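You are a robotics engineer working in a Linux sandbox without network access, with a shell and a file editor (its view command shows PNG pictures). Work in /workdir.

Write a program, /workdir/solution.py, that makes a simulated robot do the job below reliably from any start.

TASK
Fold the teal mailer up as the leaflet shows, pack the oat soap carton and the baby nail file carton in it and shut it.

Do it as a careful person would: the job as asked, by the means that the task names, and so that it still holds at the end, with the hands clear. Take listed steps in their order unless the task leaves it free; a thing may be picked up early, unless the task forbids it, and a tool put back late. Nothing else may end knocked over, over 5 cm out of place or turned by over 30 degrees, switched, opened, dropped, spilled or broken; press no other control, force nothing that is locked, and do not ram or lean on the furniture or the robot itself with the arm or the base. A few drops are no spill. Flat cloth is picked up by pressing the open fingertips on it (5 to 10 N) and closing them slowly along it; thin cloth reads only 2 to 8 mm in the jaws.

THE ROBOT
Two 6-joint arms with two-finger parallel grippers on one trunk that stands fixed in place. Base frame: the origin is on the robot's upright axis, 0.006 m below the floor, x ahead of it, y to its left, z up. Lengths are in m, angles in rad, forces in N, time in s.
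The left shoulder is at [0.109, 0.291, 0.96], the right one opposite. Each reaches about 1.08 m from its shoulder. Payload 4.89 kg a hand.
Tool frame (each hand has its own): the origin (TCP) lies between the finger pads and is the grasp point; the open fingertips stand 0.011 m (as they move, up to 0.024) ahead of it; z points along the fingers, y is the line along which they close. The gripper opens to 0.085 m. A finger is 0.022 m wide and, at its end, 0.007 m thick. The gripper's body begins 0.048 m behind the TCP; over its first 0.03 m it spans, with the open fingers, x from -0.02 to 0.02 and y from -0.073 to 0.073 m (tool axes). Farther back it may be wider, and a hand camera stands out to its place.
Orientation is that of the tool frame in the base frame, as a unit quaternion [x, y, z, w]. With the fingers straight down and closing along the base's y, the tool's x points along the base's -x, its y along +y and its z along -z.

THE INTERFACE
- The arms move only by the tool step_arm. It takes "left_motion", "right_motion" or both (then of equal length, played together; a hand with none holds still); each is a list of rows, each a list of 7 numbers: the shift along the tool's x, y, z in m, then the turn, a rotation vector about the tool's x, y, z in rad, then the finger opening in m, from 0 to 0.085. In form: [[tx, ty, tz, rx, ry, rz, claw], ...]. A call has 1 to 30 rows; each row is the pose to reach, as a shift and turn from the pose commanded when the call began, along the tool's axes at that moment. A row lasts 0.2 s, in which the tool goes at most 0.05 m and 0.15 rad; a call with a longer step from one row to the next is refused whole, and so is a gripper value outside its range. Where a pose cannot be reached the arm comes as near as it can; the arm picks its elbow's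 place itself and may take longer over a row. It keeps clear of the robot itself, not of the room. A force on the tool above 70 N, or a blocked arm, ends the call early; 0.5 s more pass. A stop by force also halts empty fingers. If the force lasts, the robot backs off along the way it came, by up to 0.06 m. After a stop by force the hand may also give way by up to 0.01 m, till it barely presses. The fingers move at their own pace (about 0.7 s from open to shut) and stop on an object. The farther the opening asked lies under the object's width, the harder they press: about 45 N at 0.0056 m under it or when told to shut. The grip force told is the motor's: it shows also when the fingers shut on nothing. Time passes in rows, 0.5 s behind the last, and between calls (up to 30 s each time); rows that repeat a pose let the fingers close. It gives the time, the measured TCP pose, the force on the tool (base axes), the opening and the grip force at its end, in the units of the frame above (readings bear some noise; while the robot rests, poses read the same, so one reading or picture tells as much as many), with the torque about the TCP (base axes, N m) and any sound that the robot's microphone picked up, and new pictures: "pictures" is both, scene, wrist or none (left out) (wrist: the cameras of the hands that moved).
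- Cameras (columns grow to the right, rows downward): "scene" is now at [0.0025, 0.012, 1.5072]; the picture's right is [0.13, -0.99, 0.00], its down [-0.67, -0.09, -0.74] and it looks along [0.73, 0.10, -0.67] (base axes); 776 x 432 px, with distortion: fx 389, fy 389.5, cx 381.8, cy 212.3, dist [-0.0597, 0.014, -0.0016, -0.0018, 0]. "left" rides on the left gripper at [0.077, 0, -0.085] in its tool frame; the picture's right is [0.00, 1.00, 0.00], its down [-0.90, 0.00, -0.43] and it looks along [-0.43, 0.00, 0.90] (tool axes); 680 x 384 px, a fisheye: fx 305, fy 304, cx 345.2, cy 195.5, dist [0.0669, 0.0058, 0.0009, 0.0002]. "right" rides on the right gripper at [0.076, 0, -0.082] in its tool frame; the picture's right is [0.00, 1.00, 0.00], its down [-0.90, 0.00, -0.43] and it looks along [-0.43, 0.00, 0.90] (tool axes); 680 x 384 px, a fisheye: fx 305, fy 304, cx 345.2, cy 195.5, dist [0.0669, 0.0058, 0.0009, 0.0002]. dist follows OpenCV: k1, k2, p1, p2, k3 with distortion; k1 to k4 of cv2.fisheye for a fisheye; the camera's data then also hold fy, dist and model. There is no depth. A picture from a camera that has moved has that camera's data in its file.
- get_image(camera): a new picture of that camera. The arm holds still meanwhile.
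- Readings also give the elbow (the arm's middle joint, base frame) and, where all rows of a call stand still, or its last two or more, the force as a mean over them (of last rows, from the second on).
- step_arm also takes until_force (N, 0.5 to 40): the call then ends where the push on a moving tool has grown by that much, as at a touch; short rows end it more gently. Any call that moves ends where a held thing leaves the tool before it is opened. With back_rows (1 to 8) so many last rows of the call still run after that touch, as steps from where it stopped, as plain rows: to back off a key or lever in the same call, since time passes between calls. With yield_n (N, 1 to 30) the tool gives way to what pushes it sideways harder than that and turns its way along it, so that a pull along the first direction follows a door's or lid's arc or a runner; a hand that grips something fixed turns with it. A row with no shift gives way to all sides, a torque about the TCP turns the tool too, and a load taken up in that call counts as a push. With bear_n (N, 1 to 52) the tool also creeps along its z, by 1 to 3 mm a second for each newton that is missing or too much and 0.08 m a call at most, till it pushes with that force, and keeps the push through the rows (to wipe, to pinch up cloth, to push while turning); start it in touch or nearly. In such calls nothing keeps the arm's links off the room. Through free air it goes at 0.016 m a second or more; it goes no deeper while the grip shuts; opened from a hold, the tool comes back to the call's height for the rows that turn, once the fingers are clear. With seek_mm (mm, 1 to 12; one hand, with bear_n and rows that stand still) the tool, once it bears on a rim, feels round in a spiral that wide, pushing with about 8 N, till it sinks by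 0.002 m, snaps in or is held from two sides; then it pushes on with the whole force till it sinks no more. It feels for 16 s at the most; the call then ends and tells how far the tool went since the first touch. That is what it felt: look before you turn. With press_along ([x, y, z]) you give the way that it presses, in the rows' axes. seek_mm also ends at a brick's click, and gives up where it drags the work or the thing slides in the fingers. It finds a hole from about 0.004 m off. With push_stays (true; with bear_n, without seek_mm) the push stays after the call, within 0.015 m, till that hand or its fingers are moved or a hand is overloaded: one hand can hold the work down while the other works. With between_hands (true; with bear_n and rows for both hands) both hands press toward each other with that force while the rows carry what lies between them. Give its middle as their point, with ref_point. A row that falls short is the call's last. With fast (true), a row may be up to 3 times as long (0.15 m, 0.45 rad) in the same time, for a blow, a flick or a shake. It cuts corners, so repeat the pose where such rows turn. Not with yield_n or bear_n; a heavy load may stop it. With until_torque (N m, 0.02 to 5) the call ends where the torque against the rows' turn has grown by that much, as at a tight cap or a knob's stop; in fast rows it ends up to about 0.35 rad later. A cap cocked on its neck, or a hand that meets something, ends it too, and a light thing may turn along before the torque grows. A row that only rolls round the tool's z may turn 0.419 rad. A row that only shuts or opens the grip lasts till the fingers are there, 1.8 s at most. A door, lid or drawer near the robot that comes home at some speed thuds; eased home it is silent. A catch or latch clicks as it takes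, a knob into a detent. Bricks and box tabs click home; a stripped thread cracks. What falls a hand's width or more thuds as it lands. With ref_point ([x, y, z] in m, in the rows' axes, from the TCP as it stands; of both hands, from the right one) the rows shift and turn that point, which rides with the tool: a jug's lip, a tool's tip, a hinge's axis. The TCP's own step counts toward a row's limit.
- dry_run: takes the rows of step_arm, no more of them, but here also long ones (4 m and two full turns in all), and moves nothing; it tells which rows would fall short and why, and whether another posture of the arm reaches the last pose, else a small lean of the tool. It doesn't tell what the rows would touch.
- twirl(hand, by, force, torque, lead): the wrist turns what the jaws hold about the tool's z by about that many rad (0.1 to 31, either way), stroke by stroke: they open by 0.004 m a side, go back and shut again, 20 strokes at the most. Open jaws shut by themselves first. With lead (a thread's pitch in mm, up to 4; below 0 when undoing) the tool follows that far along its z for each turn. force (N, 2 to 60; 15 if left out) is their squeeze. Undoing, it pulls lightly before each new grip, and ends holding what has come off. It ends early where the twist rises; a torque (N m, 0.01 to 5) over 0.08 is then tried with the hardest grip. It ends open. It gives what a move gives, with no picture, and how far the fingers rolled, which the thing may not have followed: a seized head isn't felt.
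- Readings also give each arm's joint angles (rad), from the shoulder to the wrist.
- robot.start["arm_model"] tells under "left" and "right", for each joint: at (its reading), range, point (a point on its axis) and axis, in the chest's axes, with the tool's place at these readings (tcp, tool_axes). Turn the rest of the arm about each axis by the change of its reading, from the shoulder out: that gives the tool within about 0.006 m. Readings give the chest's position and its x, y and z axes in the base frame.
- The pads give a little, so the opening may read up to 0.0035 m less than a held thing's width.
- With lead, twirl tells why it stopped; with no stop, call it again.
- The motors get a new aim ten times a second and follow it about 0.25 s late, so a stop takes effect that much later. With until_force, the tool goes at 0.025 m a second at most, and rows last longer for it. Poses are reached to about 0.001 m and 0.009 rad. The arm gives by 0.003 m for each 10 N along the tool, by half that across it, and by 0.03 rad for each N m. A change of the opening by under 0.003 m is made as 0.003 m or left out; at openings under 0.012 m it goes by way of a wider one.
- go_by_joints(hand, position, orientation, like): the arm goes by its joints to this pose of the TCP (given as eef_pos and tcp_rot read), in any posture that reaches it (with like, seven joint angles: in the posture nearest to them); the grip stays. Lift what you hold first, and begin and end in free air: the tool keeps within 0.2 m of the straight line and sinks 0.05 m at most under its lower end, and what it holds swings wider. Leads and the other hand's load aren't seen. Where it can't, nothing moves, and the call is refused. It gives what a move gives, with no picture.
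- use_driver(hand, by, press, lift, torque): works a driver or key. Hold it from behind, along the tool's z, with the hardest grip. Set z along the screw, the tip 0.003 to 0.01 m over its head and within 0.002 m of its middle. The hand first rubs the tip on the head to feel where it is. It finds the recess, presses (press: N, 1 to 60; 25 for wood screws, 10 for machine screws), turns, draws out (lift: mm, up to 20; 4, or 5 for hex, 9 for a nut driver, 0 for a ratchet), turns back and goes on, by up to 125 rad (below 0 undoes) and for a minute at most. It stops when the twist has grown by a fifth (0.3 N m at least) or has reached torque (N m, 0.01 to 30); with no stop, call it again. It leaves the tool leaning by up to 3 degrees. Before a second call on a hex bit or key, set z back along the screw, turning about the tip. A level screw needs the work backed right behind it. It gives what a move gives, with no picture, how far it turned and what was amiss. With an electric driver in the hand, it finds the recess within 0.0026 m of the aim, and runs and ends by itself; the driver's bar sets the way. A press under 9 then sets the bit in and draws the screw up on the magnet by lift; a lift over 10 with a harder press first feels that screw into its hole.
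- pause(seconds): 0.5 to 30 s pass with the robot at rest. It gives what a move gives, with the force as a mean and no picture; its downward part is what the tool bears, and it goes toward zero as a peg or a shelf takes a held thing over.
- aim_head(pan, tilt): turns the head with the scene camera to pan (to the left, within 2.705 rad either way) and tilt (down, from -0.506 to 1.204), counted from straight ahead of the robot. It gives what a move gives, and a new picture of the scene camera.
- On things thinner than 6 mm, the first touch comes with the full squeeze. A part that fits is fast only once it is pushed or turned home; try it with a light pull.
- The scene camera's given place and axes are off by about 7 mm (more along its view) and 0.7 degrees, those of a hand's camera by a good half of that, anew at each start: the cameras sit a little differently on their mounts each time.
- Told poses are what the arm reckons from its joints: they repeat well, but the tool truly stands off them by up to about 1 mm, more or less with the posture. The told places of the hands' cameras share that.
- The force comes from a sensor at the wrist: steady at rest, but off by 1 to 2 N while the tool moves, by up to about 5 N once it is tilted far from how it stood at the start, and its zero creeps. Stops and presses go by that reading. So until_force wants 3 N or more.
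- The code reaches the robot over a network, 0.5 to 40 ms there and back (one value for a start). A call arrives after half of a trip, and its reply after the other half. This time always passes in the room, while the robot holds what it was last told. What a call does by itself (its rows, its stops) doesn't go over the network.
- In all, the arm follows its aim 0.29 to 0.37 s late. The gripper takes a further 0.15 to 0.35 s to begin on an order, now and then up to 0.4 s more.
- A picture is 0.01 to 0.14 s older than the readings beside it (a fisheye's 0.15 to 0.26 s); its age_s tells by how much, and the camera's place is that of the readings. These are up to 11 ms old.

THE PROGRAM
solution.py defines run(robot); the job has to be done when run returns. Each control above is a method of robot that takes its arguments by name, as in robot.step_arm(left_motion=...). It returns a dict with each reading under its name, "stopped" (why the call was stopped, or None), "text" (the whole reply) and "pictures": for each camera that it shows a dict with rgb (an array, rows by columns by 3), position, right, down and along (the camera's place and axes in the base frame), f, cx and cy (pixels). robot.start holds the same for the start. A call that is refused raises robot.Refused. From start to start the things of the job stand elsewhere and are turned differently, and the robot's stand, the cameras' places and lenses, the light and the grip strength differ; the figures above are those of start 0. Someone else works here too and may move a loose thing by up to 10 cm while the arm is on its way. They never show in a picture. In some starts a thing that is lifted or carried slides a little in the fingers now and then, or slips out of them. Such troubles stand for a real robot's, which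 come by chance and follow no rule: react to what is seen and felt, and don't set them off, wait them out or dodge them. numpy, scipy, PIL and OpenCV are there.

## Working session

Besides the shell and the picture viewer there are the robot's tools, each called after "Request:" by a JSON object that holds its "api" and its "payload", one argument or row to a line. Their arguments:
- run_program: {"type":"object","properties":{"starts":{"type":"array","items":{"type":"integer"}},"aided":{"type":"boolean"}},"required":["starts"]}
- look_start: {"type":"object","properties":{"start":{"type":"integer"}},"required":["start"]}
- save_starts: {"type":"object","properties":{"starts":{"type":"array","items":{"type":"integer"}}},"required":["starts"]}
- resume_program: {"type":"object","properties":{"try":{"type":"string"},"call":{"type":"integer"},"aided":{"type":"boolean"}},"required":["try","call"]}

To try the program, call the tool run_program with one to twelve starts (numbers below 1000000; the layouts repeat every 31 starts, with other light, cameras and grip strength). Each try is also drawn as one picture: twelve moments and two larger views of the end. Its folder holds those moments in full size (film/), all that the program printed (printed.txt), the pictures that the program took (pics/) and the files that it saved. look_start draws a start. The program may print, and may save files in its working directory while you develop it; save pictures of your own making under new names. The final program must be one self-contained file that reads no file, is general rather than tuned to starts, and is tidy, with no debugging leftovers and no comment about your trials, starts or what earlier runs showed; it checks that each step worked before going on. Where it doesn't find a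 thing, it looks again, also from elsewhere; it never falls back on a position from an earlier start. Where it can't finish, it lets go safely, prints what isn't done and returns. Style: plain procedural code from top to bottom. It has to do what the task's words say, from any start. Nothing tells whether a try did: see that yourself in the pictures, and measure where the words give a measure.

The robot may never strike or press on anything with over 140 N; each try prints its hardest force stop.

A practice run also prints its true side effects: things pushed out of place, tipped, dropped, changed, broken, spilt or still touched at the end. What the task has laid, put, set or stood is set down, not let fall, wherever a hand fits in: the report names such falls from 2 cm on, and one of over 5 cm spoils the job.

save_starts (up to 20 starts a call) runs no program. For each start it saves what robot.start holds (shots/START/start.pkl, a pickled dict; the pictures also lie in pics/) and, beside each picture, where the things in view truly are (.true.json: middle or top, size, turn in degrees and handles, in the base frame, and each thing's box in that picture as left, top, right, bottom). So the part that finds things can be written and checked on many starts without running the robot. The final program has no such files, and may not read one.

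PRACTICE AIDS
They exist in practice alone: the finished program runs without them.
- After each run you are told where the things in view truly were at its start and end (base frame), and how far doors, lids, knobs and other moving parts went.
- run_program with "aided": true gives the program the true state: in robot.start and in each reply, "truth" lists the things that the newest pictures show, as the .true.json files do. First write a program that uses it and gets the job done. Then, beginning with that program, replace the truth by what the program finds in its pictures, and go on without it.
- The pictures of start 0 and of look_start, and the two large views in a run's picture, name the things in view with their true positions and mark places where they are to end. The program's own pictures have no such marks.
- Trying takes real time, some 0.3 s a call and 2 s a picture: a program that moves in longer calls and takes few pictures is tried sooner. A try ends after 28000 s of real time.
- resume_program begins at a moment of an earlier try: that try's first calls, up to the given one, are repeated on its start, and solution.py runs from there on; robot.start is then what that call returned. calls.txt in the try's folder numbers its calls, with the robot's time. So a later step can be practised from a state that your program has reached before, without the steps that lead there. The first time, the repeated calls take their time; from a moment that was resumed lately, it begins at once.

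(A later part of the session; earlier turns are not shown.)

```bash
cd /workdir && cat src/10_model.py src/20_camera.py src/30_fit.py src/35_cartons.py
```

```text
"""Folds the teal mailer, packs the two cartons in it and shuts it.

Lengths are in mm and angles in degrees. The mailer's frame has its origin on the table under the
middle of the mailer's floor, X to the right, Y toward the lid and Z up. A side is -1 (left) or 1 (right).
"""
import re
from itertools import product
from types import SimpleNamespace

import cv2
import numpy as np
from scipy import ndimage
from scipy.spatial.transform import Rotation

LEFT, RIGHT = 'left', 'right'
HAND = {-1: LEFT, 1: RIGHT}
SIDE = {LEFT: -1, RIGHT: 1}
CAMERAS = ('scene', LEFT, RIGHT)
UP = np.array([0., 0., 1.])
CARD = 3.0
HINGES = ['front', 'back', 'lid', 'tuck'] + [f'{hand} {part}' for hand in (LEFT, RIGHT) for part in (
    'front ear', 'back ear', 'outer', 'top', 'inner', 'wing')]
SOAP, FILES = 'oat soap carton', 'baby nail file carton'
USUAL_SIZE = {SOAP: dict(wide=50, long=75, high=21), FILES: dict(wide=45.5, long=85, high=18)}

# The link to the robot, its newest readings and the poses that its hands were last sent to.
arm = SimpleNamespace(robot=None, model=None, now={}, aim={}, heard='')
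# All that the cameras measure: the mailer's place, size and hinge angles, and how the cameras sit.
known = {}


class Trouble(Exception):
    """A step of the job did not work."""


def sind(a):
    return np.sin(np.radians(a))


def cosd(a):
    return np.cos(np.radians(a))


def unit(v):
    v = np.asarray(v, float)
    return v / np.linalg.norm(v, axis=-1, keepdims=True)


def turn(axis, angle):
    return Rotation.from_rotvec(np.eye(3)['xyz'.index(axis)] * np.radians(angle))


def to_room(points, state=known):
    return turn('z', state['yaw']).apply(points) + [state['x'], state['y'], state['z']]


def to_mailer(points, state=known):
    return turn('z', -state['yaw']).apply(np.subtract(points, [state['x'], state['y'], state['z']]))


# ---------------------------------------------------------------- the mailer's shape

def pattern(state):
    """The flat blank as {panel: (parent, point on the hinge, hinge axis, convex outline)}.

    'wide' and 'deep' are half the floor's width and depth, 'high' is the height of the walls."""
    w, d, h = state['wide'], state['deep'], state['high']
    lid, tuck, top, inner = d + h, 3 * d + h - 3.1, w + h, w + h + 6.8

    def across_x(half):
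        return half + [(-x, y) for x, y in half[::-1]]

    def across_y(half):
        return half + [(x, -y) for x, y in half[::-1]]

    ear = [(w - 3.3 + x, d + y) for x, y in ((0, 3), (48, 3), (52, 7.5), (52, h - 18), (28, h - 4.5), (0, h - 3))]
    wing = [(w - 11.6 + x, lid + y * d / 56.5) for x, y in (
        (0, 1.5), (20.3, 8.5), (36.3, 21.5), (48.3, 37.5), (54.8, 53.5), (54.8, 83.5), (0, 103))]
    flap = [(w - x, tuck + y) for x, y in ((17.3, 0), (21.3, h - 16.4), (25, h - 10), (31, h - 7.4))]
    panels = {
        'floor': (None, (0, 0), (1, 0), across_x([(w, -d), (w, d)])),
        'front': ('floor', (0, -d), (-1, 0), across_x([(w - 3, -d), (w - 3, .5 - lid)])),
        'back': ('floor', (0, d), (1, 0), across_x([(w - 3, d), (w - 3, lid)])),
        'lid': ('back', (0, lid), (1, 0), across_x([(w - 11, lid), (w - 11, tuck)])),
        'tuck': ('lid', (0, tuck), (1, 0), across_x(flap))}
    for s, hand in HAND.items():
        for part, parent, x, outline in (
                ('front ear', 'front', w - 3.3, [(x, -y) for x, y in ear]),
                ('back ear', 'back', w - 3.3, ear),
                ('outer', 'floor', w, across_y([(w, d + 1), (top, d + 1)])),
                ('top', f'{hand} outer', top, across_y([(top, d - 3), (inner, d - 3)])),
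                ('inner', f'{hand} top', inner, across_y([(inner, d - 3.3), (inner + h - 1.6, d - 6)])),
                ('wing', 'lid', w - 11.6, wing)):
            panels[f'{hand} {part}'] = (parent, (s * x, 0), (0, -s), [(s * x, y) for x, y in outline])
    return panels


def folded(state):
    """The panels as they stand in the room: a list of (axes, origin, anticlockwise outline)."""
    frames = {None: (turn('z', state['yaw']).as_matrix(), to_room(UP * CARD / 2, state))}
    panels = []
    for name, (parent, point, axis, outline) in pattern(state).items():
        axes, origin = frames[parent]
        turned = axes @ cv2.Rodrigues(np.radians(state.get(name, 0)) * np.array([*axis, 0.]))[0]
        frames[name] = turned, origin + (axes - turned) @ [*point, 0]
        outline = np.array(outline, float)
        panels.append((*frames[name], outline if cv2.contourArea(np.float32(outline), True) > 0 else outline[::-1]))
    return panels


def cast(panels, eye, ways):
    """For each ray: the panel whose teal face it meets first (-1 for a cut edge or none), and how far off."""
    face, nearest = np.full(len(ways), -1), np.full(len(ways), np.inf)
    for index, (axes, origin, outline) in enumerate(panels):
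        sides = np.roll(outline, -1, 0) - outline
        normals = np.r_[[UP, -UP], np.c_[sides[:, 1], -sides[:, 0], 0 * sides[:, 0]]]
        room = np.r_[CARD / 2, CARD / 2, (normals[2:, :2] * outline).sum(1)] - normals @ axes.T @ (eye - origin)
        rate = normals @ axes.T @ ways.T + 1e-12
        depth = room[:, None] / rate
        entry = np.where(rate < 0, depth, -np.inf)
        enters, leaves = entry.max(0), np.where(rate > 0, depth, np.inf).min(0)
        hit = (enters > 0) & (enters < leaves) & (enters < nearest)
        nearest[hit] = enters[hit]
        face[hit] = np.where(entry[:, hit].argmax(0) < 2, index, -1)
    return face, nearest


# ---------------------------------------------------------------- cameras

def mount_keys(camera):
    return [f'{camera} mount {i}' for i in range(6)]


def camera_pose(view, state=known):
    """A camera's place and axes (rows: right, down, along), corrected for how it sits on its mount."""
    error = np.array([state.get(key, 0.) for key in mount_keys(view['camera'])])
    axes = np.array([view['right'], view['down'], view['along']])
    return 1000 * np.array(view['position']) + error[:3] @ axes, cv2.Rodrigues(np.radians(error[3:]))[0] @ axes


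def project(view, points, state=known):
    eye, axes = camera_pose(view, state)
    x, y, z = np.moveaxis((points - eye) @ axes.T, -1, 0)
    k = view['dist']
    if view['model'] == 'fisheye':
        r = np.hypot(x, y) + 1e-9
        angle = np.arctan2(r, z)
        x, y = np.array([x, y]) * angle * np.polyval([*k[3::-1], 1], angle ** 2) / r
    else:
        x, y = np.clip(np.array([x, y]) / np.maximum(z, 1), -3, 3)
        r = x * x + y * y
        gain = np.polyval([k[4], k[1], k[0], 1], r)
        x, y = (x * gain + 2 * k[2] * x * y + k[3] * (r + 2 * x * x),
                y * gain + 2 * k[3] * x * y + k[2] * (r + 2 * y * y))
    return np.stack([x * view['f'] + view['cx'], y * view['fy'] + view['cy']], -1)


def camera_rays(view, pixels):
    """The ways in which these pixels look, in the camera's axes."""
    lens = np.array([[view['f'], 0, view['cx']], [0, view['fy'], view['cy']], [0, 0, 1.]])
    undistort = cv2.fisheye.undistortPoints if view['model'] == 'fisheye' else cv2.undistortPoints
    flat = undistort(np.array(pixels, float).reshape(-1, 1, 2), lens, np.array(view['dist'], float))[:, 0]
    return unit(np.c_[flat, np.ones(len(flat))])


def in_picture(view, pixels, border=0):
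    return ((pixels >= border) & (pixels <= np.array(view['rgb'].shape[1::-1]) - 1 - border)).all(-1)


def sample(image, pixels):
    return ndimage.map_coordinates(image, [pixels[..., 1], pixels[..., 0]], order=1, mode='nearest')


def arm_balls(hand, target, body=True):
    """Balls (x, y, z, radius) that cover the arm at this target, with or without the gripper's body."""
    tcp, tool, gap = target
    end = finger_end(gap)
    parts = [(0, s * y, z, r) for s in (-1, 1) for y, z, r in (
        (gap / 2 + 4, end - 7, 14), (gap / 2 + 4, end - 20, 14), (gap / 2 + 8, end - 34, 16),
        (gap / 2 + 20, end - 48, 19), (gap / 4 + 10, end - 60, 22), (gap / 4 + 42, end - 68, 19), (58, -68, 19))]
    if body:
        parts += [(0, 0, z, 48) for z in (-80, -120, -160, -200)] + [(50, 0, -105, 35), (85, 0, -100, 40)]
    joints = [*wrist_points(hand, tcp, tool), 1000 * np.array(arm.now[f'{hand}_elbow'])]
    joints += [point + 1.3 * (joints[1] - joints[2]) for point in (joints[3], shoulder(hand))]
    return np.array([[*tcp + tool.apply(part[:3]), part[3]] for part in parts]
                    + [[*point, 68] for a, b in zip(joints, joints[1:]) for point in np.linspace(a, b, 7)])


def unhidden(balls, eye, ways, depth):
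    """Which rays get this far without meeting one of the balls."""
    centres, radii = balls[:, :3] - eye, balls[:, 3]
    along = ways @ centres.T
    meets = ((centres ** 2).sum(1) - along ** 2 < radii ** 2) & (along > 0) & (along - radii < depth[:, None])
    return ~meets.any(1)


def screens(view, state):
    """Balls that cover what hides parts of the mailer: the arms and the packed cartons."""
    return np.vstack([view['arms']] + [[*to_room([s * 32, y, 10], state), 33] for s in state['packed'] for y in (-15, 25)])


def make_view(camera, picture):
    """A picture together with how teal its pixels are, where the arms were and a coarse grid of its rays."""
    red, green, blue = np.moveaxis(np.float32(picture['rgb']), -1, 0)
    teal = (green + blue) / 2 - red
    red, green, blue = (cv2.GaussianBlur(channel, (0, 0), 1) for channel in (red, green, blue))
    mask = (np.minimum(green, blue) > 1.15 * red + 5) & (blue < 1.55 * green + 5) & (green < 1.55 * blue + 5)
    arms = np.vstack([arm_balls(hand, measured(hand), hand != camera) for hand in (LEFT, RIGHT)])
    view = dict(picture, camera=camera, teal=teal, mask=np.float32(mask), arms=arms)
    step = 4 if camera == 'scene' else 7
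    pixels = np.mgrid[3:mask.shape[1]:step, 3:mask.shape[0]:step].reshape(2, -1).T
    lettering = cv2.morphologyEx(np.uint8(mask), cv2.MORPH_CLOSE, np.ones((step | 1, step | 1))) > 0
    telling = mask | ((np.max([red, green, blue], 0) > 20) & ~lettering)
    pixels = pixels[telling[pixels[:, 1], pixels[:, 0]]]
    return dict(view, rays=camera_rays(view, pixels), ray_teal=mask[pixels[:, 1], pixels[:, 0]])


# ---------------------------------------------------------------- finding the mailer in pictures

def agreement(views, state):
    """How many rays show teal where this state has the mailer, and how many should but don't."""
    panels, shown, missing = folded(state), 0, 0
    for view in views:
        eye, axes = camera_pose(view, state)
        ways = view['rays'] @ axes
        near = np.linalg.norm(np.cross(ways, to_room([0, 50, 50], state) - eye), axis=1) < 270
        face, depth = cast(panels, eye, ways[near])
        hit = face >= 0
        teal = view['ray_teal'][near][hit][unhidden(screens(view, state), eye, ways[near][hit], depth[hit])]
        shown, missing = shown + teal.sum(), missing + (~teal).sum()
    return shown, missing


def score(views, **changes):
    return np.subtract(*agreement(views, {**known, **changes}))


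def covers(views, slack=.12):
    shown, missing = agreement(views, known)
    return missing < slack * shown


def climb(merit, state, steps, halvings, least_gain=0):
    """Steps the named measures of the state, in ever smaller steps, for as long as its merit grows."""
    best = merit(state)
    for scale in .5 ** np.arange(halvings):
        before = None
        while before != best:
            before = best
            for key, step in steps.items():
                for value in state[key] + np.array([1, -1]) * step * scale:
                    found = merit({**state, key: value})
                    if found > best + least_gain:
                        best, state[key] = found, value
                        break
    return best


def search(views, steps, halvings=3):
    climb(lambda state: score(views, **state), known, steps, halvings, 1)


def on_panels(panels, owners, spots):
    axes, origins = (np.array([panel[i] for panel in panels])[owners] for i in (0, 1))
    return np.einsum('nij,nj->ni', axes, spots) + origins


def edge_matches(view, panels, span):
    """Pairs spots on the rims of the teal faces with the place, within span pixels, where the teal ends."""
    eye, camera = camera_pose(view)
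    rim = []
    for index, (axes, origin, outline) in enumerate(panels):
        facing = np.sign(axes[:, 2] @ (eye - origin))
        for a, b in zip(outline, np.roll(outline, -1, 0)):
            count, way = int(np.linalg.norm(b - a) / 4), unit(b - a) * facing
            rim += [(index, *a + (b - a) * (i + 1) / (count + 1), facing * CARD / 2, *way, 0) for i in range(count)]
    rim = np.array(rim)
    owners, spots = rim[:, 0].astype(int), rim[:, 1:4]
    points = on_panels(panels, owners, spots)
    pixels = project(view, points)
    normals = unit(project(view, on_panels(panels, owners, spots + rim[:, 4:])) - pixels + 1e-9) @ [[0, 1], [-1, 0]]
    keep = in_picture(view, pixels, span + 4) & (unit(points - eye) @ camera[2] > .4)
    keep &= unhidden(screens(view, known), eye, unit(points - eye), np.linalg.norm(points - eye, axis=1))
    if keep.any():
        inside, outside = (cast(panels, eye, camera_rays(view, (pixels + k * normals)[keep]) @ camera)[0]
                           for k in (-3, 2))
        keep[keep] = (inside == owners[keep]) & (outside < 0)
    owners, spots, pixels, normals = owners[keep], spots[keep], pixels[keep], normals[keep]
    offsets = np.arange(-span - 2, span + 2.1, .25)
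    line = pixels[:, None] + offsets[:, None] * normals[:, None]
    teal = ndimage.gaussian_filter1d(sample(view['teal'], line), 2.5, axis=1)
    ends = (np.roll(sample(view['mask'], line), 8, 1) > .5) & (np.roll(teal, -8, 1) < .5 * np.roll(teal, 8, 1))
    drop = (np.roll(teal, 1, 1) - np.roll(teal, -1, 1)) * ends * (abs(offsets) <= span)
    peaks = drop * (drop >= np.roll(drop, 1, 1)) * (drop >= np.roll(drop, -1, 1)) / (1 + (offsets / span) ** 2)
    found = peaks.max(1) > 1
    seen = pixels + offsets[peaks.argmax(1), None] * normals
    return owners[found], spots[found], seen[found], normals[found], len(found)


def refine(views, spreads, spans=(14, 9, 5, 3, 3)):
    """Fits the named measures, each known to about its spread, to the edges. Gives the share of edges that fit."""
    keys, spread = list(spreads), np.array(list(spreads.values()))
    prior = np.array([known.setdefault(key, 0.) for key in keys])
    for span in spans:
        matches = [edge_matches(view, folded(known), span) for view in views]

        def misses(state):
            panels = folded(state)
            return np.concatenate([((project(view, on_panels(panels, owners, spots), state) - seen) * normals).sum(1)
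                                   for view, (owners, spots, seen, normals, _) in zip(views, matches)])

        miss, values = misses(known), np.array([known[key] for key in keys])
        slopes = np.array([(misses({**known, key: known[key] + .01}) - miss) / .01 for key in keys]).T
        change = np.zeros(len(keys))
        for width in np.geomspace(span, max(.7, span / 5), 5):
            weighted = slopes.T / (1 + ((miss + slopes @ change) / width) ** 2) ** 2 / 4
            change = -np.linalg.solve(weighted @ slopes + np.diag(spread ** -2.),
                                      weighted @ miss + (values - prior) / spread ** 2)
        known.update(zip(keys, values + change))
    return (abs(misses(known)) < 2).sum() / max(30, sum(match[4] for match in matches))


def find_blank(view):
    """Fits the flat blank to the teal patches, largest first; a patch's size gives a first height of the table."""
    eye, axes = camera_pose(view)
    parts = [cv2.moments(np.float32(panel[3])) for panel in pattern(known).values()]
    area, moment = (sum(part[key] for part in parts) for key in ('m00', 'm01'))
    contours = cv2.findContours(np.uint8(view['mask']), cv2.RETR_EXTERNAL, cv2.CHAIN_APPROX_NONE)[0]
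    for contour in sorted(contours, key=cv2.contourArea, reverse=True)[:8]:
        ways = camera_rays(view, contour) @ axes
        if cv2.contourArea(contour) < 2000 or ways[:, 2].max() > -.2:
            continue
        patch = cv2.moments(np.float32(ways[:, :2] / -ways[:, 2:]))
        middle = eye + np.sqrt(area / patch['m00'] ** 3) * np.array([patch['m10'], patch['m01'], -patch['m00']])
        guesses = [dict(zip('xyz', middle - turn('z', yaw).apply([0, moment / area, 0])), yaw=yaw)
                   for yaw in range(-270, 90, 15)]
        known.update(max(guesses, key=lambda guess: score([view], **guess)))
        search([view], dict(x=16, y=16, z=16, yaw=6))
        if score([view]) > 200 and refine([view], dict(x=50, y=50, z=50, yaw=10)) > .7:
            return True
    return False


def top_view(view, x, y, z):
    """The picture's colours, as logarithms, at these places on a level plane; NaN where they can't be seen."""
    points = np.stack([x, y, np.full(x.shape, z)], -1)
    pixels = project(view, points)
    colours = np.log(8 + np.stack([sample(np.float32(view['rgb'][..., i]), pixels) for i in range(3)], -1))
    teal = sample(cv2.dilate(view['mask'], np.ones((5, 5))), pixels) > 0
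    return np.where((in_picture(view, pixels) & ~teal)[..., None], colours, np.nan)


def find_table_edge(view):
    """The near edge of the table's top as (a point on it, the way into the table), or None."""
    inward, sideways = np.meshgrid(np.arange(-380., -30, 2), np.arange(-400., 401, 12), indexing='ij')
    lines = []
    for heading in np.arange(-40, 40.1, .5):
        c, s = cosd(heading), sind(heading)
        red = top_view(view, known['x'] + c * inward - s * sideways, known['y'] + s * inward + c * sideways, known['z'])[..., 0]
        rise = np.clip(np.roll(red, -2, 0) - np.roll(red, 2, 0), -.3, .3)[2:-2]
        rise = np.nansum(rise, 1) / np.maximum(np.isfinite(rise).sum(1), 20)
        lines.append(((np.maximum(rise, 0) ** 3).sum(), heading, red))
    _, heading, red = max(lines, key=lambda line: line[0])
    level = np.exp(np.ma.median(np.ma.masked_invalid(red), axis=1).filled(0))
    rise = np.gradient(level)
    foot = np.argmax(ndimage.uniform_filter1d(rise, 15)[8:-8]) + 8
    peaks = [i for i in range(foot - 7, min(foot + 14, len(rise) - 1))
             if rise[i - 1] <= rise[i] >= rise[i + 1] and rise[i] > .3 * rise[foot - 7:foot + 8].max()]
    if not peaks:
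        return None
    way = np.array([cosd(heading), sind(heading)])
    return np.array([known['x'], known['y']]) + way * inward[peaks[-1], 0], way


def find_tray(view, edge):
    """The corners of the white tray, an oblong that is bluer than the wood all round it, or None."""
    x, y = np.meshgrid(np.arange(350., 1300, 4), np.arange(-900., 900, 4), indexing='ij')
    colours = top_view(view, x, y, known['z'] + 5)
    blue = colours[..., 2] - colours[..., :2].mean(-1)
    inward = (x - edge[0][0]) * edge[1][0] + (y - edge[0][1]) * edge[1][1]
    wood = (inward > 0) & (np.hypot(x - known['x'], y - known['y']) < 400)
    light = colours[..., 2] > np.nanmedian(colours[..., 2][wood]) - .3
    blue = np.float32(np.where(light & (inward > 0), np.clip(blue - np.nanmedian(blue[wood]), -.05, .3), 0))
    i, j = 4 * np.mgrid[-40:41, -40:41]
    trays = []
    for angle in range(0, 180, 5):
        u, v = i * cosd(angle) + j * sind(angle), j * cosd(angle) - i * sind(angle)
        steps = []
        for out, along, half in ((u - 105, v, 70), (-u - 105, v, 70), (v - 70, u, 105), (-v - 70, u, 105)):
            inner, outer = ((abs(out + offset) < 9) & (abs(along) < half) for offset in (12, -15))
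            steps.append(cv2.filter2D(blue, -1, inner / inner.sum() - outer / outer.sum()))
        contrast = (np.min(steps, 0) * np.mean(np.maximum(steps, 0), 0)) * (inward > 60) * (inward < 520)
        best = np.unravel_index(contrast.argmax(), x.shape)
        trays.append((contrast[best], (x[best], y[best]), angle))
    contrast, middle, angle = max(trays)
    return cv2.boxPoints((middle, (215, 145), angle)) if contrast > .04 ** 2 else None


# ---------------------------------------------------------------- finding the cartons in pictures

def carton_tint(view, name):
    """How strongly each pixel shows this carton's colour: yellow for the soap, pink for the nail files."""
    red, green, blue = np.moveaxis(np.log(cv2.GaussianBlur(np.float32(view['rgb']), (0, 0), .8) + 30), -1, 0)
    return np.maximum(green - blue - abs(red - green) if name == SOAP else red + 1.5 * blue - 2.5 * green, -.3)


def carton_corners(carton):
    return cv2.boxPoints(((carton['x'], carton['y']), (carton['wide'], carton['long']), carton['yaw']))


def rim_contrast(view, tint, carton):
    """Spots all round the carton's outline as the camera would see it, the pixels just inside, and the tint's drop there."""
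    eye, corners, top = camera_pose(view)[0], carton_corners(carton), carton['z'] + carton['high']
    feet = eye[:2] + (corners - eye[:2]) * (eye[2] - top) / (eye[2] - carton['z'])
    hull = cv2.convexHull(np.float32(np.r_[corners, feet]))[:, 0]
    sides = np.roll(hull, -1, 0) - hull
    lengths = np.r_[0, np.cumsum(np.linalg.norm(sides, axis=1))]
    share, side = np.modf(np.interp(np.arange(.005, 1, .01) * lengths[-1], lengths, range(len(lengths))))
    sides = sides[side.astype(int)]
    spots = np.c_[hull[side.astype(int)] + share[:, None] * sides, top + 0 * share]
    out = unit(np.c_[sides[:, 1], -sides[:, 0], 0 * share]) * 1.5 * np.linalg.norm(spots.mean(0) - eye) / view['f']
    inside, outside = project(view, np.array([spots - out, spots + out]))
    return spots, inside, sample(tint, inside) - sample(tint, outside)


def fit_carton(view, tint, carton, steps, glare=255):
    """Fits the named measures to the tint's edges. Gives the contrast that most of the outline has, glare aside."""
    usual = dict(carton)

    def oddness(guess):
        return sum((guess[key] / usual[key] - 1) ** 2 for key in ('wide', 'long'))

    climb(lambda guess: np.arcsinh(rim_contrast(view, tint, guess)[2] / .05).mean() - oddness(guess), carton, steps, 5)
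    spots, inside, contrast = rim_contrast(view, tint, carton)
    eye = camera_pose(view)[0]
    seen = unhidden(view['arms'], eye, unit(spots - eye), np.linalg.norm(spots - eye, axis=1))
    seen &= sample(view['rgb'].min(2), inside) <= glare
    return np.percentile(contrast[seen], 25) if seen.mean() > .25 and oddness(carton) < .05 else 0


def see_again(view, name, carton, steps):
    """A carton that should be about here, fitted anew, or None. Glare may take the colour out of its top."""
    seen = dict(carton)
    return seen if fit_carton(view, carton_tint(view, name), seen, steps, 180) > .02 else None


def find_carton(view, name):
    """The carton's place, turn and size, from the patch of its colour that has its shape; None if there is none."""
    eye, axes = camera_pose(view)
    tint, size, guesses = carton_tint(view, name), USUAL_SIZE[name], []
    foot = known['z'] + CARD
    ground = cv2.convexHull(np.float32([*known['tray'], [known['x'], known['y']]]))
    for level in np.arange(-.15, .8, .03):
        patches = np.uint8(cv2.GaussianBlur(tint, (0, 0), 1) > level)
        for contour in cv2.findContours(patches, cv2.RETR_LIST, cv2.CHAIN_APPROX_SIMPLE)[0]:
            if cv2.contourArea(contour, True) > -60:
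                continue
            ways = camera_rays(view, contour) @ axes
            outline = np.float32(eye[:2] + ways[:, :2] / ways[:, 2:] * (foot + .75 * size['high'] - eye[2]))
            (x, y), (a, b), yaw = cv2.minAreaRect(outline)
            if (ways[:, 2].max() < 0 and .5 < cv2.contourArea(outline) / size['wide'] / size['long'] < 2
                    and max(a, b) < 130 and cv2.pointPolygonTest(ground, (x, y), True) > -160):
                guesses += [dict(size, x=x, y=y, z=foot, yaw=yaw + more) for more in (0, 90)]
    guesses.sort(key=lambda guess: -rim_contrast(view, tint, guess)[2].mean())
    fits = [fit_carton(view, tint, guess, dict(x=4, y=4, yaw=6, wide=4, long=4)) for guess in guesses[:4]]
    return guesses[np.argmax(fits)] if fits and max(fits) > .02 else None
```

```bash
cd /workdir && cat src/40_motion.py src/50_place.py
```

```text
# ---------------------------------------------------------------- moving the hands

def pointing(z, x):
    """The tool's orientation with its fingers along z and its camera toward x."""
    z = unit(z)
    x = unit(x - z * np.dot(x, z))
    return Rotation.from_matrix(np.c_[x, np.cross(z, x), z])


DOWN = pointing(-UP, [0, -1, 0])


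def finger_end(gap):
    """How far the finger ends stand ahead of the TCP."""
    return 24 - .935 * (57.2 - np.sqrt(57.2 ** 2 - (gap / 2 - 5.1) ** 2))


def measured(hand):
    return (1000 * np.array(arm.now[f'{hand}_eef_pos']), Rotation.from_quat(arm.now[f'{hand}_tcp_rot']),
            float(np.clip(1000 * arm.now[f'{hand}_finger_gap'], 0, 85)))


def shoulder(hand):
    return 1000 * (np.array(arm.now['chest position']) + arm.model[hand]['point'][0])


def wrist_points(hand, tcp, tool):
    """Where the three joints of the wrist are for this pose of the tool, from the hand inward."""
    along = tool.apply(UP)
    outer = tcp - 242 * along
    x, y, _ = outer - shoulder(hand)
    heading = np.arctan2(y, x) - SIDE[hand] * np.arcsin(min(1, 127 / np.hypot(x, y)))
    across = np.array([-np.sin(heading), np.cos(heading), 0])
    middle = outer - 100 * unit(np.cross(along, across))
    return outer, middle, middle - SIDE[hand] * 127 * across


def spare_reach(hand, target):
    """How much farther the arm could stretch at this pose."""
    return 817 - np.linalg.norm(wrist_points(hand, *target[:2])[2] - shoulder(hand))


def pose(point, tool, gap=0, at=(0, 0, 0), state=known):
    """The target that puts a spot on the hand (at, from between the finger ends) on a point of the mailer's frame."""
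    tool = turn('z', state['yaw']) * tool
    return to_room(point, state) - tool.apply(at + UP * finger_end(gap)), tool, gap


def lean_for_reach(hand, point, tool, axis):
    """The least lean, outward (axis y) or to the front (axis x), with which the hand gets to a point."""
    leans = [turn(axis, angle * (SIDE[hand] if axis == 'y' else 1)) for angle in range(0, 25, 4)]
    return next((lean for lean in leans if spare_reach(hand, pose(point, lean * tool)) > 10), leans[-1])


def shifted(hand, by, gap=None):
    tcp, tool, old_gap = arm.aim[hand]
    return tcp + turn('z', known['yaw']).apply(by), tool, old_gap if gap is None else gap


def where(hand, at=(0, 0, 0)):
    tcp, tool, gap = measured(hand)
    return to_mailer(tcp + tool.apply(at + UP * finger_end(gap)))


def force(hand):
    return turn('z', -known['yaw']).apply(arm.now.get(f'{hand}_mean force', arm.now[f'{hand}_force']))


def between(a, b, share):
    """A target on the way from a to b; the finger ends go straight."""
    tool = a[1] * Rotation.from_rotvec((a[1].inv() * b[1]).as_rotvec() * share)
    start, end = (target[0] + target[1].apply(24 * UP) for target in (a, b))
    return start + (end - start) * share - tool.apply(24 * UP), tool, b[2]


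def rows_through(stops, step):
    """Cuts the way through the stops, each {hand: target}, into rows of at most step."""
    rows, last = [], arm.aim
    for stop in stops:
        count = max(max(np.linalg.norm(target[0] - last[hand][0]) / step, (last[hand][1].inv() * target[1]).magnitude() / .14)
                    for hand, target in stop.items())
        rows += [{hand: between(last[hand], target, share) for hand, target in stop.items()}
                 for share in np.linspace(0, 1, int(count) + 2)[1:]]
        last = stop
    return rows


def move_hands(paths, step=42, wait=0, carrying=False, **options):
    """Takes the hands through their lists of targets, then rests for wait rows. Gives why it stopped, or None."""
    stops = [{hand: path[min(i, len(path) - 1)] for hand, path in paths.items()}
             for i in range(max(map(len, paths.values())) + wait)]
    left_over = []
    while left_over.count(len(stops)) < 5:
        left_over.append(len(stops))
        stops = rows_through(stops, step)
        motions = {f'{hand}_motion': [] for hand in paths}
        for row in stops[:30]:
            for hand, (tcp, tool, gap) in row.items():
                back = arm.aim[hand][1].inv()
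                motions[f'{hand}_motion'].append(
                    np.r_[back.apply(tcp - arm.aim[hand][0]) / 1000, (back * tool).as_rotvec(), gap / 1000].tolist())
        arm.now = arm.robot.step_arm(**motions, **options)
        text, stopped = arm.now['text'], arm.now['stopped']
        arm.heard += ' '.join(re.findall('heard:.*', text))
        row = re.search(r'stopped in row (\d+)', text) or re.search(r'out of reach[^(]*?(\d+) \(', text)
        done = min(int(row[1]) if row else 30, len(stops))
        for hand, target in stops[done - 1].items():
            strayed = stopped or 'bear_n' in options or f'{hand} hand out of reach' in text
            arm.aim[hand] = (*measured(hand)[:2], target[2]) if strayed else target
        # Card that merely springs off a finger is told as a held thing leaving it.
        if stopped and (carrying or 'left the tool' not in text):
            return text
        stops = stops[max(0, done - 2) if stopped else done:]
        if not stops:
            return None
    return arm.now['text']


def move(hand, *targets, **options):
    stopped = move_hands({hand: targets}, **options)
    if stopped and 'until_force' not in options and not options.get('carrying'):
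        raise Trouble(f'the {hand} hand was stopped on its way')
    return stopped


def travel(paths):
    """Moves through free air, lets the hands come to rest and takes up any drift of their aim."""
    for _ in range(2):
        if move_hands(paths, wait=2):
            raise Trouble('a hand was stopped on its way')
        astray = [hand for hand in paths if np.linalg.norm(measured(hand)[0] - paths[hand][-1][0]) > 2.5]
        for hand in paths:
            arm.aim[hand] = (*between(arm.aim[hand], measured(hand), 1 if hand in astray else .4)[:2], arm.aim[hand][2])
        paths = {hand: paths[hand][-1:] for hand in astray}
        if not paths:
            return


def touch_down(hand, target):
    if not move(hand, target, step=5, until_force=4):
        raise Trouble('the fingers felt nothing under them')


def hold_down(hand, spot, tool, gap, push, heights=(110, 18)):
    """Presses the mailer on the table with spread finger ends, and keeps pressing."""
    travel({hand: [pose(spot + z * UP, tool, gap) for z in heights]})
    touch_down(hand, pose(spot - 8 * UP, tool, gap))
    down = arm.aim[hand][1].inv().apply(-UP).tolist()
    move(hand, arm.aim[hand], wait=7, bear_n=push, push_stays=True, press_along=down)
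    if force(hand)[2] < push / 2:
        raise Trouble(f'the {hand} hand does not bear on the mailer')


def rest_pose(hand, aside=200):
    """Beside the mailer, with all of it in the hand camera's view."""
    return pose([SIDE[hand] * aside, -.4 * aside, 180], turn('z', SIDE[hand] * 15) * turn('y', SIDE[hand] * 30) * DOWN, 84)


def lift_off(hand):
    """A hand that has pressed on something aims deeper than it stands; a short lift puts that right."""
    travel({hand: [shifted(hand, UP * (45 - min(25, where(hand)[2])))]})


def withdraw(*hands):
    """Lifts the hands straight off their work and takes them to their rest poses."""
    for hand in hands:
        if where(hand)[2] < 100:
            lift_off(hand)
    travel({hand: [shifted(hand, UP * max(0, 120 - where(hand)[2])), rest_pose(hand)] for hand in hands})


def take_views(*cameras):
    return [make_view(camera, arm.robot.get_image(camera=camera)['pictures'][camera]) for camera in cameras]


def track(cameras, *hinges, guesses=({},)):
    """Measures anew where the mailer lies and how its hinges stand, starting from the best of the guesses.

    The named hinges may have moved far. Gives the views."""
    views = take_views(*cameras)
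    loose = {hinge: 6 for hinge in HINGES if known[hinge] and hinge not in known['locked']}
    for step, halvings, slack in ((4, 2, .1), (16, 4, .16)):
        if step > 4:
            views += take_views(*[camera for camera in CAMERAS if camera not in cameras])
            guesses = [dict(x=known['x'] + x, y=known['y'] + y, yaw=known['yaw'] + yaw)
                       for x in range(-105, 106, 35) for y in range(-105, 106, 35) for yaw in (-25, 0, 25)]
        known.update(max(guesses, key=lambda guess: score(views, **guess)))
        search(views, dict(dict.fromkeys(hinges, 12), x=step, y=step, yaw=step / 2), halvings)
        refine(views, dict(loose, **dict.fromkeys(hinges, 15), x=10, y=10, yaw=5))
        if covers(views, slack):
            return views
    raise Trouble('the mailer does not look as it should')


# ---------------------------------------------------------------- laying the blank ready

def begin(robot):
    arm.robot, arm.now, arm.model = robot, robot.start, robot.start['arm_model']
    arm.aim = {hand: measured(hand) for hand in (LEFT, RIGHT)}
    known.clear()
    known.update(dict.fromkeys(HINGES, 0.), wide=93.3, deep=56.5, high=63., locked=[], packed=[])


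def survey():
    """With the arms out of the way, finds the blank, the table's near edge and the tray."""
    height = max(arm.robot.start[f'{hand}_eef_pos'][2] for hand in (LEFT, RIGHT)) * 1000
    travel({hand: [(np.array([450, -s * 560, height]), turn('z', -90) * DOWN, 84)] for s, hand in HAND.items()})
    pan, tilt = arm.now['head pan, tilt']
    for more_pan, more_tilt in ((0, 0), (-.3, .1), (.3, .1), (-.7, 0), (.7, 0), (0, -.2)):
        if more_pan or more_tilt:
            arm.robot.aim_head(pan=pan + more_pan, tilt=min(1.2, tilt + more_tilt))
        view, = take_views('scene')
        if find_blank(view):
            known['edge'] = find_table_edge(view)
            known['tray'] = find_tray(view, known['edge']) if known['edge'] else None
            if known['tray'] is not None:
                return view
    raise Trouble('the flat mailer, the table edge and the tray were not all found')


def tray_clearance(outline, state):
    return -max(cv2.pointPolygonTest(known['tray'], point[:2].tolist(), True) for point in to_room(outline, state))


def from_edge(point):
    """How far in from the table's near edge a point of the room lies."""
    return (point[:2] - known['edge'][0]) @ known['edge'][1]


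def along_edge(sideways, inward, skew=0):
    """A place for the mailer: so far to the left of where it is, so far in from the table's edge, and square to it."""
    way, here = known['edge'][1], np.array([known['x'], known['y']])
    x, y = here + way * (inward - from_edge(here)) + sideways * np.array([-way[1], way[0]])
    return dict(x=x, y=y, z=known['z'], yaw=np.degrees(np.arctan2(way[1], way[0])) - 90 + skew)


def best_place(outline, work, inwards):
    """The nearest place, clear of the tray, where the hands reach these (hand, point, tool) of the work to come."""
    places = []
    for sideways in range(-220, 201, 10):
        for inward in inwards:
            for skew in (-8, -4, 0, 4, 8):
                place = along_edge(sideways, inward, skew)
                spare = min(spare_reach(hand, pose(point, tool, state=place)) for hand, point, tool in work)
                places.append((min(spare, 90) - abs(sideways) / 10 - abs(skew) + inward / 5, place))
    for _, place in sorted(places, key=lambda entry: -entry[0]):
        if tray_clearance(outline, place) > 15:
            return place
    raise Trouble('there is no room for the mailer beside the tray')


def places_between(*stops):
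    places = []
    for a, b in zip(stops, stops[1:]):
        count = int(max(np.hypot(b['x'] - a['x'], b['y'] - a['y']) / 12, abs(b['yaw'] - a['yaw']) / 4))
        places += [{key: a[key] + (b[key] - a[key]) * share for key in ('x', 'y', 'z', 'yaw')}
                   for share in np.linspace(0, 1, count + 2)[1:]]
    return places


def measure_blank(scene, views):
    """Fits the blank's place and size, and how the cameras sit, to all these views. Tells whether they agree."""
    search(views[:2], dict(x=8, y=8, z=8, yaw=2))
    spreads = dict(x=30, y=30, z=30, yaw=5)
    for camera in (LEFT, RIGHT, 'scene'):
        spreads.update(zip(mount_keys(camera), (8, 8, 20, .8, .8, .8) if camera == 'scene' else (4, 4, 6, .5, .5, .5)))
    refine(views + [scene], spreads, (20, 14, 9, 5))
    if refine(views + [scene], dict(spreads, **dict.fromkeys(('wide', 'deep', 'high'), len(views) / 4)), (5, 3, 3)) < .7:
        return False
    known['edge'] = find_table_edge(scene) or known['edge']
    tray = find_tray(scene, known['edge'])
    known['tray'] = known['tray'] if tray is None else tray
    return covers([scene])


def in_corner(stance, clear, z, place=known, gap=44):
    """A pad, so far clear of the card, in the inside corner between a side wall and an ear at this end."""
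    s, end, heading, lean = stance
    point = [s * (known['wide'] + 50 + 11 * sind(heading) + clear), end * (known['deep'] + 2 + 11 * cosd(heading) + clear), z]
    return pose(point, turn('z', s * end * heading) * turn('y', s * lean) * DOWN, gap, (0, -s * gap / 2, 0), place)


def over_corner(stance):
    return in_corner((*stance[:3], stance[3] + 14), 12, 125, gap=84)


def corner_cost(stance):
    s, _, heading, lean = stance
    spare = min(spare_reach(HAND[s], target) for target in (in_corner(stance, 12, 0), over_corner(stance)))
    tcp, tool, gap = in_corner(stance, 12, 0)
    inward = from_edge(tcp + tool.apply([0, -s * gap / 2, finger_end(gap)]))
    return 10 * max(0, 15 - spare) + 3 * max(0, 25 - inward) + lean + heading / 6


def slide_blank(scene):
    """Cages the blank between two fingers, set in opposite inside corners of it, and slides it to its best place."""
    w, d, h = known['wide'], known['deep'], known['high']
    outline = [[*point, 0] for panel in pattern(known).values() for point in panel[3]]
    outline += [[w + 2 * h + 30, y, 0] for y in (-25, 0, 25)]
    work = [(LEFT, [-w, 2 * d + h + 10, 30], turn('y', -8) * DOWN), (LEFT, [-45, 18, 100], DOWN), (RIGHT, [w, 0, 100], DOWN)]
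    cages = [{hand: min(((s, s * end, heading, lean) for heading in (0, 45, 90) for lean in range(8, 45, 4)), key=corner_cost)
              for s, hand in HAND.items()} for end in (-1, 1)]
    cage = min(cages, key=lambda cage: sum(map(corner_cost, cage.values()))).items()
    travel({hand: [over_corner(stance)] for hand, stance in cage})
    if not measure_blank(scene, take_views(LEFT, RIGHT)):
        return None
    goal = best_place(outline, work, [d + 38])
    ways = [places_between(known, goal)]
    for sideways in (0, 40, 80, 120):
        stop = along_edge(sideways, d + 45)
        ways.append(places_between(known, dict(stop, yaw=known['yaw']), dict(stop, yaw=goal['yaw']), goal))
    way = max(ways, key=lambda way: min(12, *(tray_clearance(outline, place) for place in way[len(way) // 8:])))
    travel({hand: [in_corner(stance, 12, 20)] for hand, stance in cage})
    table = {}
    for hand, stance in cage:
        touch_down(hand, in_corner(stance, 12, -20))
        table[hand] = where(hand, (0, -SIDE[hand] * 22, 0))[2] - .9
    travel({hand: [in_corner(stance, 0, table[hand], place) for place in [known, *way, goal, goal]]
            + [in_corner(stance, 8, z, goal) for z in (table[hand] + 3, 120)] for hand, stance in cage})
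    return goal


def lay_blank_ready():
    """Brings the blank to where both arms reach it, with its front wall standing out over the table's edge."""
    scene = survey()
    for _ in range(4):
        goal = slide_blank(scene)
        scene = survey()
        if not goal or np.hypot(goal['x'] - known['x'], goal['y'] - known['y']) > 25:
            continue
        views = []
        for (x, y, z), heading, lean in (
                ((130, -20, 190), 0, 8), ((170, 30, 160), 90, 12), ((170, -40, 110), 45, 15), ((200, -80, 180), 15, 30)):
            travel({hand: [pose([s * x, y, z], turn('y', s * lean) * turn('z', s * heading) * DOWN, 84)]
                    for s, hand in HAND.items()})
            views += take_views(LEFT, RIGHT)
        if (measure_blank(scene, views) and abs(goal['yaw'] - known['yaw']) < 5
                and abs(from_edge(to_room([0, 0, 0])) - known['deep'] - 38) < 9):
            return
    raise Trouble('the blank did not slide to where it can be folded')
```

```bash
cd /workdir && cat src/60_fold.py
```

```text
# ---------------------------------------------------------------- folding the walls

def hold_floor(hand):
    """Holds the floor down from this hand's side, clear of the other side's wall."""
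    s = SIDE[hand]
    hold_down(hand, [s * 40, 0, 0], turn('y', s * 17) * pointing(-UP, [s, 0, 0]), 30, 38)


def pad_under(s, hinge, a, r, lean, gap=44):
    """The outer pad's end under a flap on this side, which stands at the angle a, r from a point on its hinge."""
    point = np.add(hinge, [r * cosd(a) + 1.5 * sind(a), 0, 1.5 + r * sind(a) - 1.5 * cosd(a)]) * [s, 1, 1]
    return pose(point, turn('y', s * lean) * DOWN, gap, (0, -s * gap / 2, 0))


def set_flap_ajar(s, hinge, length, name):
    """Lifts a flat flap by the pad's friction on its cut edge until its crease keeps it ajar."""
    hand = HAND[s]
    for push in (11, 11, 14, 17, None):
        if known[name] > 9:
            return
        if not push:
            raise Trouble(f'the {name} flap could not be lifted')
        tcp, tool, gap = pad_under(s, hinge, 0, length + 8, 8)
        travel({hand: [(tcp + z * UP, tool, gap) for z in (40, 9)]})
        idle, r = force(hand), length - 3.5
        touch_down(hand, (tcp - 10 * UP, tool, gap))
        pivot = hinge + (where(hand, (0, -s * gap / 2, 0)) - 1.5) * UP
        for angles in ((0,), (0,), (0, .7, 1.4, 2.2, 3, 4.5, 6.5, 9), (12, 15, 18, 21), (25, 29, 33), (39, 45, 52)):
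            move(hand, *[pad_under(s, pivot, a, r - a / 25, 8 + a / 4) for a in angles], step=42 if any(angles) else 3)
            felt = (force(hand) - idle) @ [s * cosd(angles[-1]), 0, sind(angles[-1])]
            r -= np.clip((push - felt) / 3, -3, 3.5)
            if not any(angles):
                pivot[2] += np.clip(((force(hand) - idle)[2] - 3) / 3.3, -1.2, 1.2)
            elif felt < 2:
                break
        move(hand, *[arm.aim[hand]] * 10, pad_under(s, pivot, angles[-1], length + 15, 20))
        travel({hand: [pad_under(s, pivot, 35, length + 45, 30)]})
        known[name] = 18 if felt >= 2 else 1
        track([hand, 'scene'], name)


def get_under_flap(s, hinge, length):
    travel({HAND[s]: [pad_under(s, hinge, 30, length + 40, 45), pad_under(s, hinge, 3, length + 15, 45)]})
    move(HAND[s], pad_under(s, hinge, 4, length - 14, 45), step=12)


def fold_back_wall():
    """Swings the lid, and the back wall with it, over by the left wing, so far that the wall's crease stays."""
    w, d, h = known['wide'], known['deep'], known['high']
    peak, tilt, wing = 136, 63, 53

    def carry(wall, lid, gap=0, depth=22):
        spot = [11.6 - w - depth * cosd(wing), 66.5, depth * sind(wing)]
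        point = [0, d, 1.5] + turn('x', wall).apply([0, h, 0]) + turn('x', lid).apply(spot)
        return pose(point, turn('x', lid) * turn('y', wing - 90) * DOWN, gap)

    # The blank turns away from the hand that lifts the wing unless it is held in line with that hand's push.
    hinge, holder = [w - 11.6, d + h + 66.5, 0], turn('z', 35) * turn('x', 30) * DOWN
    y = next((y for y in range(170, 0, -10) if spare_reach(RIGHT, pose([45, y, 110], holder)) > 20), 0)
    hold_down(RIGHT, [45, y, 0], holder, 60, 45)
    track([LEFT, 'scene'])
    set_flap_ajar(-1, hinge, 54.8, 'left wing')
    lift_off(RIGHT)
    hold_down(RIGHT, [45, -30, 0], holder, 60, 45, (45, 18))
    track([LEFT, 'scene'])
    get_under_flap(-1, hinge, 54.8)
    move(LEFT, *[pad_under(-1, hinge, a, r, 45) for a, r in ((20, 39), (35, 35), (45, 22))],
         *[pad_under(-1, hinge, wing, 22, 90 - wing, gap) for gap in (44, 36, 28, 20, 12)], carry(0, 0), step=12, wait=4)
    if not 1 < measured(LEFT)[2] < 6:
        raise Trouble('the left wing could not be pinched')
    move(LEFT, *[carry(a, tilt * sind(a * 90 / peak)) for a in np.linspace(0, peak, 21)], wait=20)
    move(LEFT, *[carry(*angles) for angles in np.linspace((peak, tilt), (80, 50), 9)], *[carry(80, 50, 50, 26)] * 2)
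    travel({LEFT: [carry(80, 50, 50, 85), rest_pose(LEFT)]})
    withdraw(RIGHT)
    known.update({'back': 66, 'lid': -30, 'left wing': 27})
    track(CAMERAS, 'back', 'lid', 'left wing')


def fold_front_wall():
    """Pushes the front wall up and over, from under the table's edge, while the left hand holds the floor."""
    d, h = known['deep'], known['high']

    def under(a, r):
        point = [65, -d - r * cosd(a) - 1.5 * sind(a), 1.5 + r * sind(a) - 1.5 * cosd(a)]
        return pose(point, turn('x', 45) * DOWN, 0, (-11, 0, 0))

    travel({RIGHT: [under(35, h + 70), under(-8, h + 30), under(-14, h - 4)]})
    move(RIGHT, under(0, h - 6), under(12, h - 10), *[under(a, h - 15) for a in np.linspace(24, 134, 16)], wait=20)
    travel({RIGHT: [under(a, h - 13) for a in range(120, 50, -15)] + [under(50, h + 50), rest_pose(RIGHT)]})
    known['front'] = 74
    track(CAMERAS, 'front')


def fold_ear(s, wall):
    """Bends an ear of the front or back wall far inward, so that it springs back to about square."""
    hand, end, tool = HAND[s], 1 if wall == 'back' else -1, turn('y', s * 45) * DOWN
    w, d, raised = known['wide'], known['deep'], turn('x', end * known[wall])

    def against(a, clear=0):
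        normal = raised.apply([s * sind(a), 0, -cosd(a)])
        point = [s * (w - 3.3), end * d, 1.5] + raised.apply([s * 40 * cosd(a), end * 32, 40 * sind(a)])
        spot = np.clip(3 * tool.inv().apply(normal), -1, 1) * [-11, -7, 0]
        return pose(point + (1.5 + clear) * normal, tool, 0, spot)

    tcp, *rest = against(0, 10)
    travel({hand: [(tcp + turn('z', known['yaw']).apply(by), *rest) for by in ([s * 40, 0, 60], [s * 40, 0, 10], [0, 0, 0])]})
    move(hand, *[against(a) for a in np.linspace(0, 145, 16)], wait=20)
    travel({hand: [against(a) for a in np.linspace(145, 70, 6)] + [pose([s * (w + 70), 0, 75], tool, 60)]})
    known[f'{hand} {wall} ear'] = 82
    track(CAMERAS, wall, f'{hand} {wall} ear')


def fold_until(hinge, least, fold, *arguments):
    for _ in range(3):
        fold(*arguments)
        if known[hinge] > least:
            return
    raise Trouble(f'the {hinge} crease did not stay folded')


def fold_walls_and_ears():
    fold_until('back', 40, fold_back_wall)
    hold_down(LEFT, [-45, 18, 0], DOWN, 40, 38)
    track([RIGHT, 'scene'])
    fold_until('front', 45, fold_front_wall)
    for wall in ('front', 'back'):
        fold_until(f'right {wall} ear', 60, fold_ear, 1, wall)
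    withdraw(LEFT, RIGHT)
    hold_floor(RIGHT)
    track([LEFT, 'scene'])
    for wall in ('front', 'back'):
        fold_until(f'left {wall} ear', 60, fold_ear, -1, wall)


def raise_side(s):
    """Creases the outer side wall by standing it up together with the flap that hangs on it."""
    hand, w, h = HAND[s], known['wide'], known['high']
    set_flap_ajar(s, [w + h + 3.7, 0, 0], h + 1.5, f'{hand} inner')
    get_under_flap(s, [w + h + 3.7, 0, 0], h + 1.5)
    stages = np.linspace((6, h + 52, 45), (92, h + 40, 10), 12)
    move(hand, *[pad_under(s, [w, 0, 0], *stage) for stage in stages], wait=12)
    travel({hand: [pad_under(s, [w, 0, 0], *stage) for stage in (
        (75, h + 44, 15), (55, h + 48, 25), (55, h + 105, 25), (40, h + 110, 25))]})
    known.update({f'{hand} outer': 36, f'{hand} inner': 20})
    track([hand, 'scene'], f'{hand} outer', f'{hand} inner')


def square_walls(push):
    """Presses on the right ears and draws them together, which stands the front and back wall upright."""
    tool, x, h = pointing(-UP, [1, 0, 0]), known['wide'] + 2.2, known['high']
    tool = lean_for_reach(RIGHT, [x, 0, h + 30], tool, 'y') * tool

    def ridge(gap):
        return np.sqrt((h + 3) ** 2 - (52 - gap / 2) ** 2)

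    lift_off(RIGHT)
    travel({RIGHT: [shifted(RIGHT, 45 * UP), pose([x, 0, h + 30], tool, 84), pose([x, 0, h + 13], tool, 84)]})
    idle = force(RIGHT)
    touch_down(RIGHT, pose([x, 0, h - 12], tool, 84))
    y, z = 0, where(RIGHT)[2] - push / 3.3 - ridge(84)
    for gap in range(78, 29, -6):
        move(RIGHT, shifted(RIGHT, 0 * UP, gap), pose([x, y, z + ridge(gap)], tool, gap), wait=2)
        felt = force(RIGHT) - idle
        y, z = y + np.clip(felt[1] / 8, -1, 1), z + np.clip((felt[2] - push) / 5, -1.5, 1.5)


def on_inner(outer, inner, r):
    """The spot (|X|, Z) on an inner wall, r from its hinge; the outer and the inner wall stand at these angles to the table."""
    length = known['high'] + 6.5
    return np.array([known['wide'] + length * cosd(outer) + r * cosd(inner) + 1.5 * sind(inner),
                     1.5 + length * sind(outer) + r * sind(inner) - 1.5 * cosd(inner)])


def upper_pad(s, spot, lean, gap):
    return pose([s * spot[0], 0, spot[1]], turn('y', s * lean) * DOWN, gap, (0, s * gap / 2, 0))


def roll_inner_wall(s, stages):
    """One finger rolls the inner wall over the ears while the other backs the outer wall. Tells if it went freely."""
    hand, idle = HAND[s], force(HAND[s])[2]
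    for inner, r, below in stages:
        spot = on_inner(90, inner, r)
        across = spot - [known['wide'] + 2.7, known['high'] - below]
        move(hand, upper_pad(s, spot, np.degrees(np.arctan2(across[1], -across[0])), np.hypot(*across)), step=5, wait=1)
        if force(hand)[2] - idle > 14:
            return False
    return True


def roll_side(s):
    """Rolls a side until its double wall stands between the pads. The first side needs the walls held upright."""
    hand = HAND[s]
    over = [(135, 46, 7), (150, 44, 13), (165, 42, 20), (180, 40, 21), (190, 39, 22)]
    down = [(200, 39, 23), (210, 38, 25), (220, 38, 27), (230, 38, 29), (240, 38, 30), (250, 38, 30)]
    for attempt in range(3):
        if not known['locked']:
            square_walls(11 + 3 * attempt)
        if not attempt:
            travel({hand: [upper_pad(s, on_inner(8, a, r), 46, 14) for a, r in ((45, 115), (20, 85), (24, 48))]})
            move(hand, *[upper_pad(s, on_inner(a, a + 28, 48), 54, min(60, 1.5 * a)) for a in range(16, 89, 8)], step=15)
        if roll_inner_wall(s, down if attempt else over + down):
            break
        roll_inner_wall(s, down[2::-2] + over[-1:])
    else:
        raise Trouble(f'the {hand} inner wall jammed')
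    tool = lean_for_reach(hand, [s * known['wide'], 0, 32], DOWN, 'x') * DOWN
    move(hand, pose([s * (known['wide'] - 3.5), 0, 32], tool, 9), wait=4)
    move(hand, pose([s * (known['wide'] - 4.3), 0, 32], tool, 15), wait=2)


def seat_side(s):
    """The pads keep the tabs over their slots while the palm presses the ridge down. Tells whether they clicked."""
    hand, x, top = HAND[s], s * (known['wide'] - 3.5), known['high'] - 41

    def astride(depth, gap):
        return pose([x, 36, top - depth], turn('x', 38) * DOWN, gap)

    arm.heard, gap = '', 8.5
    move(hand, astride(-6, 15), *[astride(0, 15)] * 2, *[astride(0, gap)] * 4, step=10)
    x = where(hand)[0]
    for depth in range(12, 50, 4):
        push = np.linalg.norm(force(hand))
        if push > 40 and gap < 10:
            # The jaws bind on the wall as it widens. They open to the outside, as the inner pad still guides the tabs.
            x, gap = x + s * 1.5, 12
        stopped = move_hands({hand: [astride(depth + 7 * (push > 62), gap)]}, step=6, wait=3 * int(push > 40))
        if stopped or push > 62 or arm.heard.count('click') > 1:
            break
    move_hands({hand: [astride(0, gap)]}, wait=1)
    return 'click' in arm.heard


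def fold_side(s):
    hand = HAND[s]
    fold_until(f'{hand} outer', 18, raise_side, s)
    roll_side(s)
    if not any(seat_side(s) for _ in range(3)):
        raise Trouble(f'the {hand} tabs did not click')
    lift_off(HAND[-s])
    move(hand, *[shifted(hand, 0 * UP, 30)] * 3, shifted(hand, [0, -36, 70], 30))
    withdraw(LEFT, RIGHT)
    known['locked'] += [f'{hand} {part}' for part in ('outer', 'top', 'inner', 'front ear', 'back ear')]
    known.update(dict.fromkeys(known['locked'], 90), front=88, back=88)
    track(CAMERAS, 'lid', 'left wing')


def fold_sides():
    fold_side(-1)
    hold_floor(LEFT)
    track([RIGHT, 'scene'])
    fold_side(1)
```

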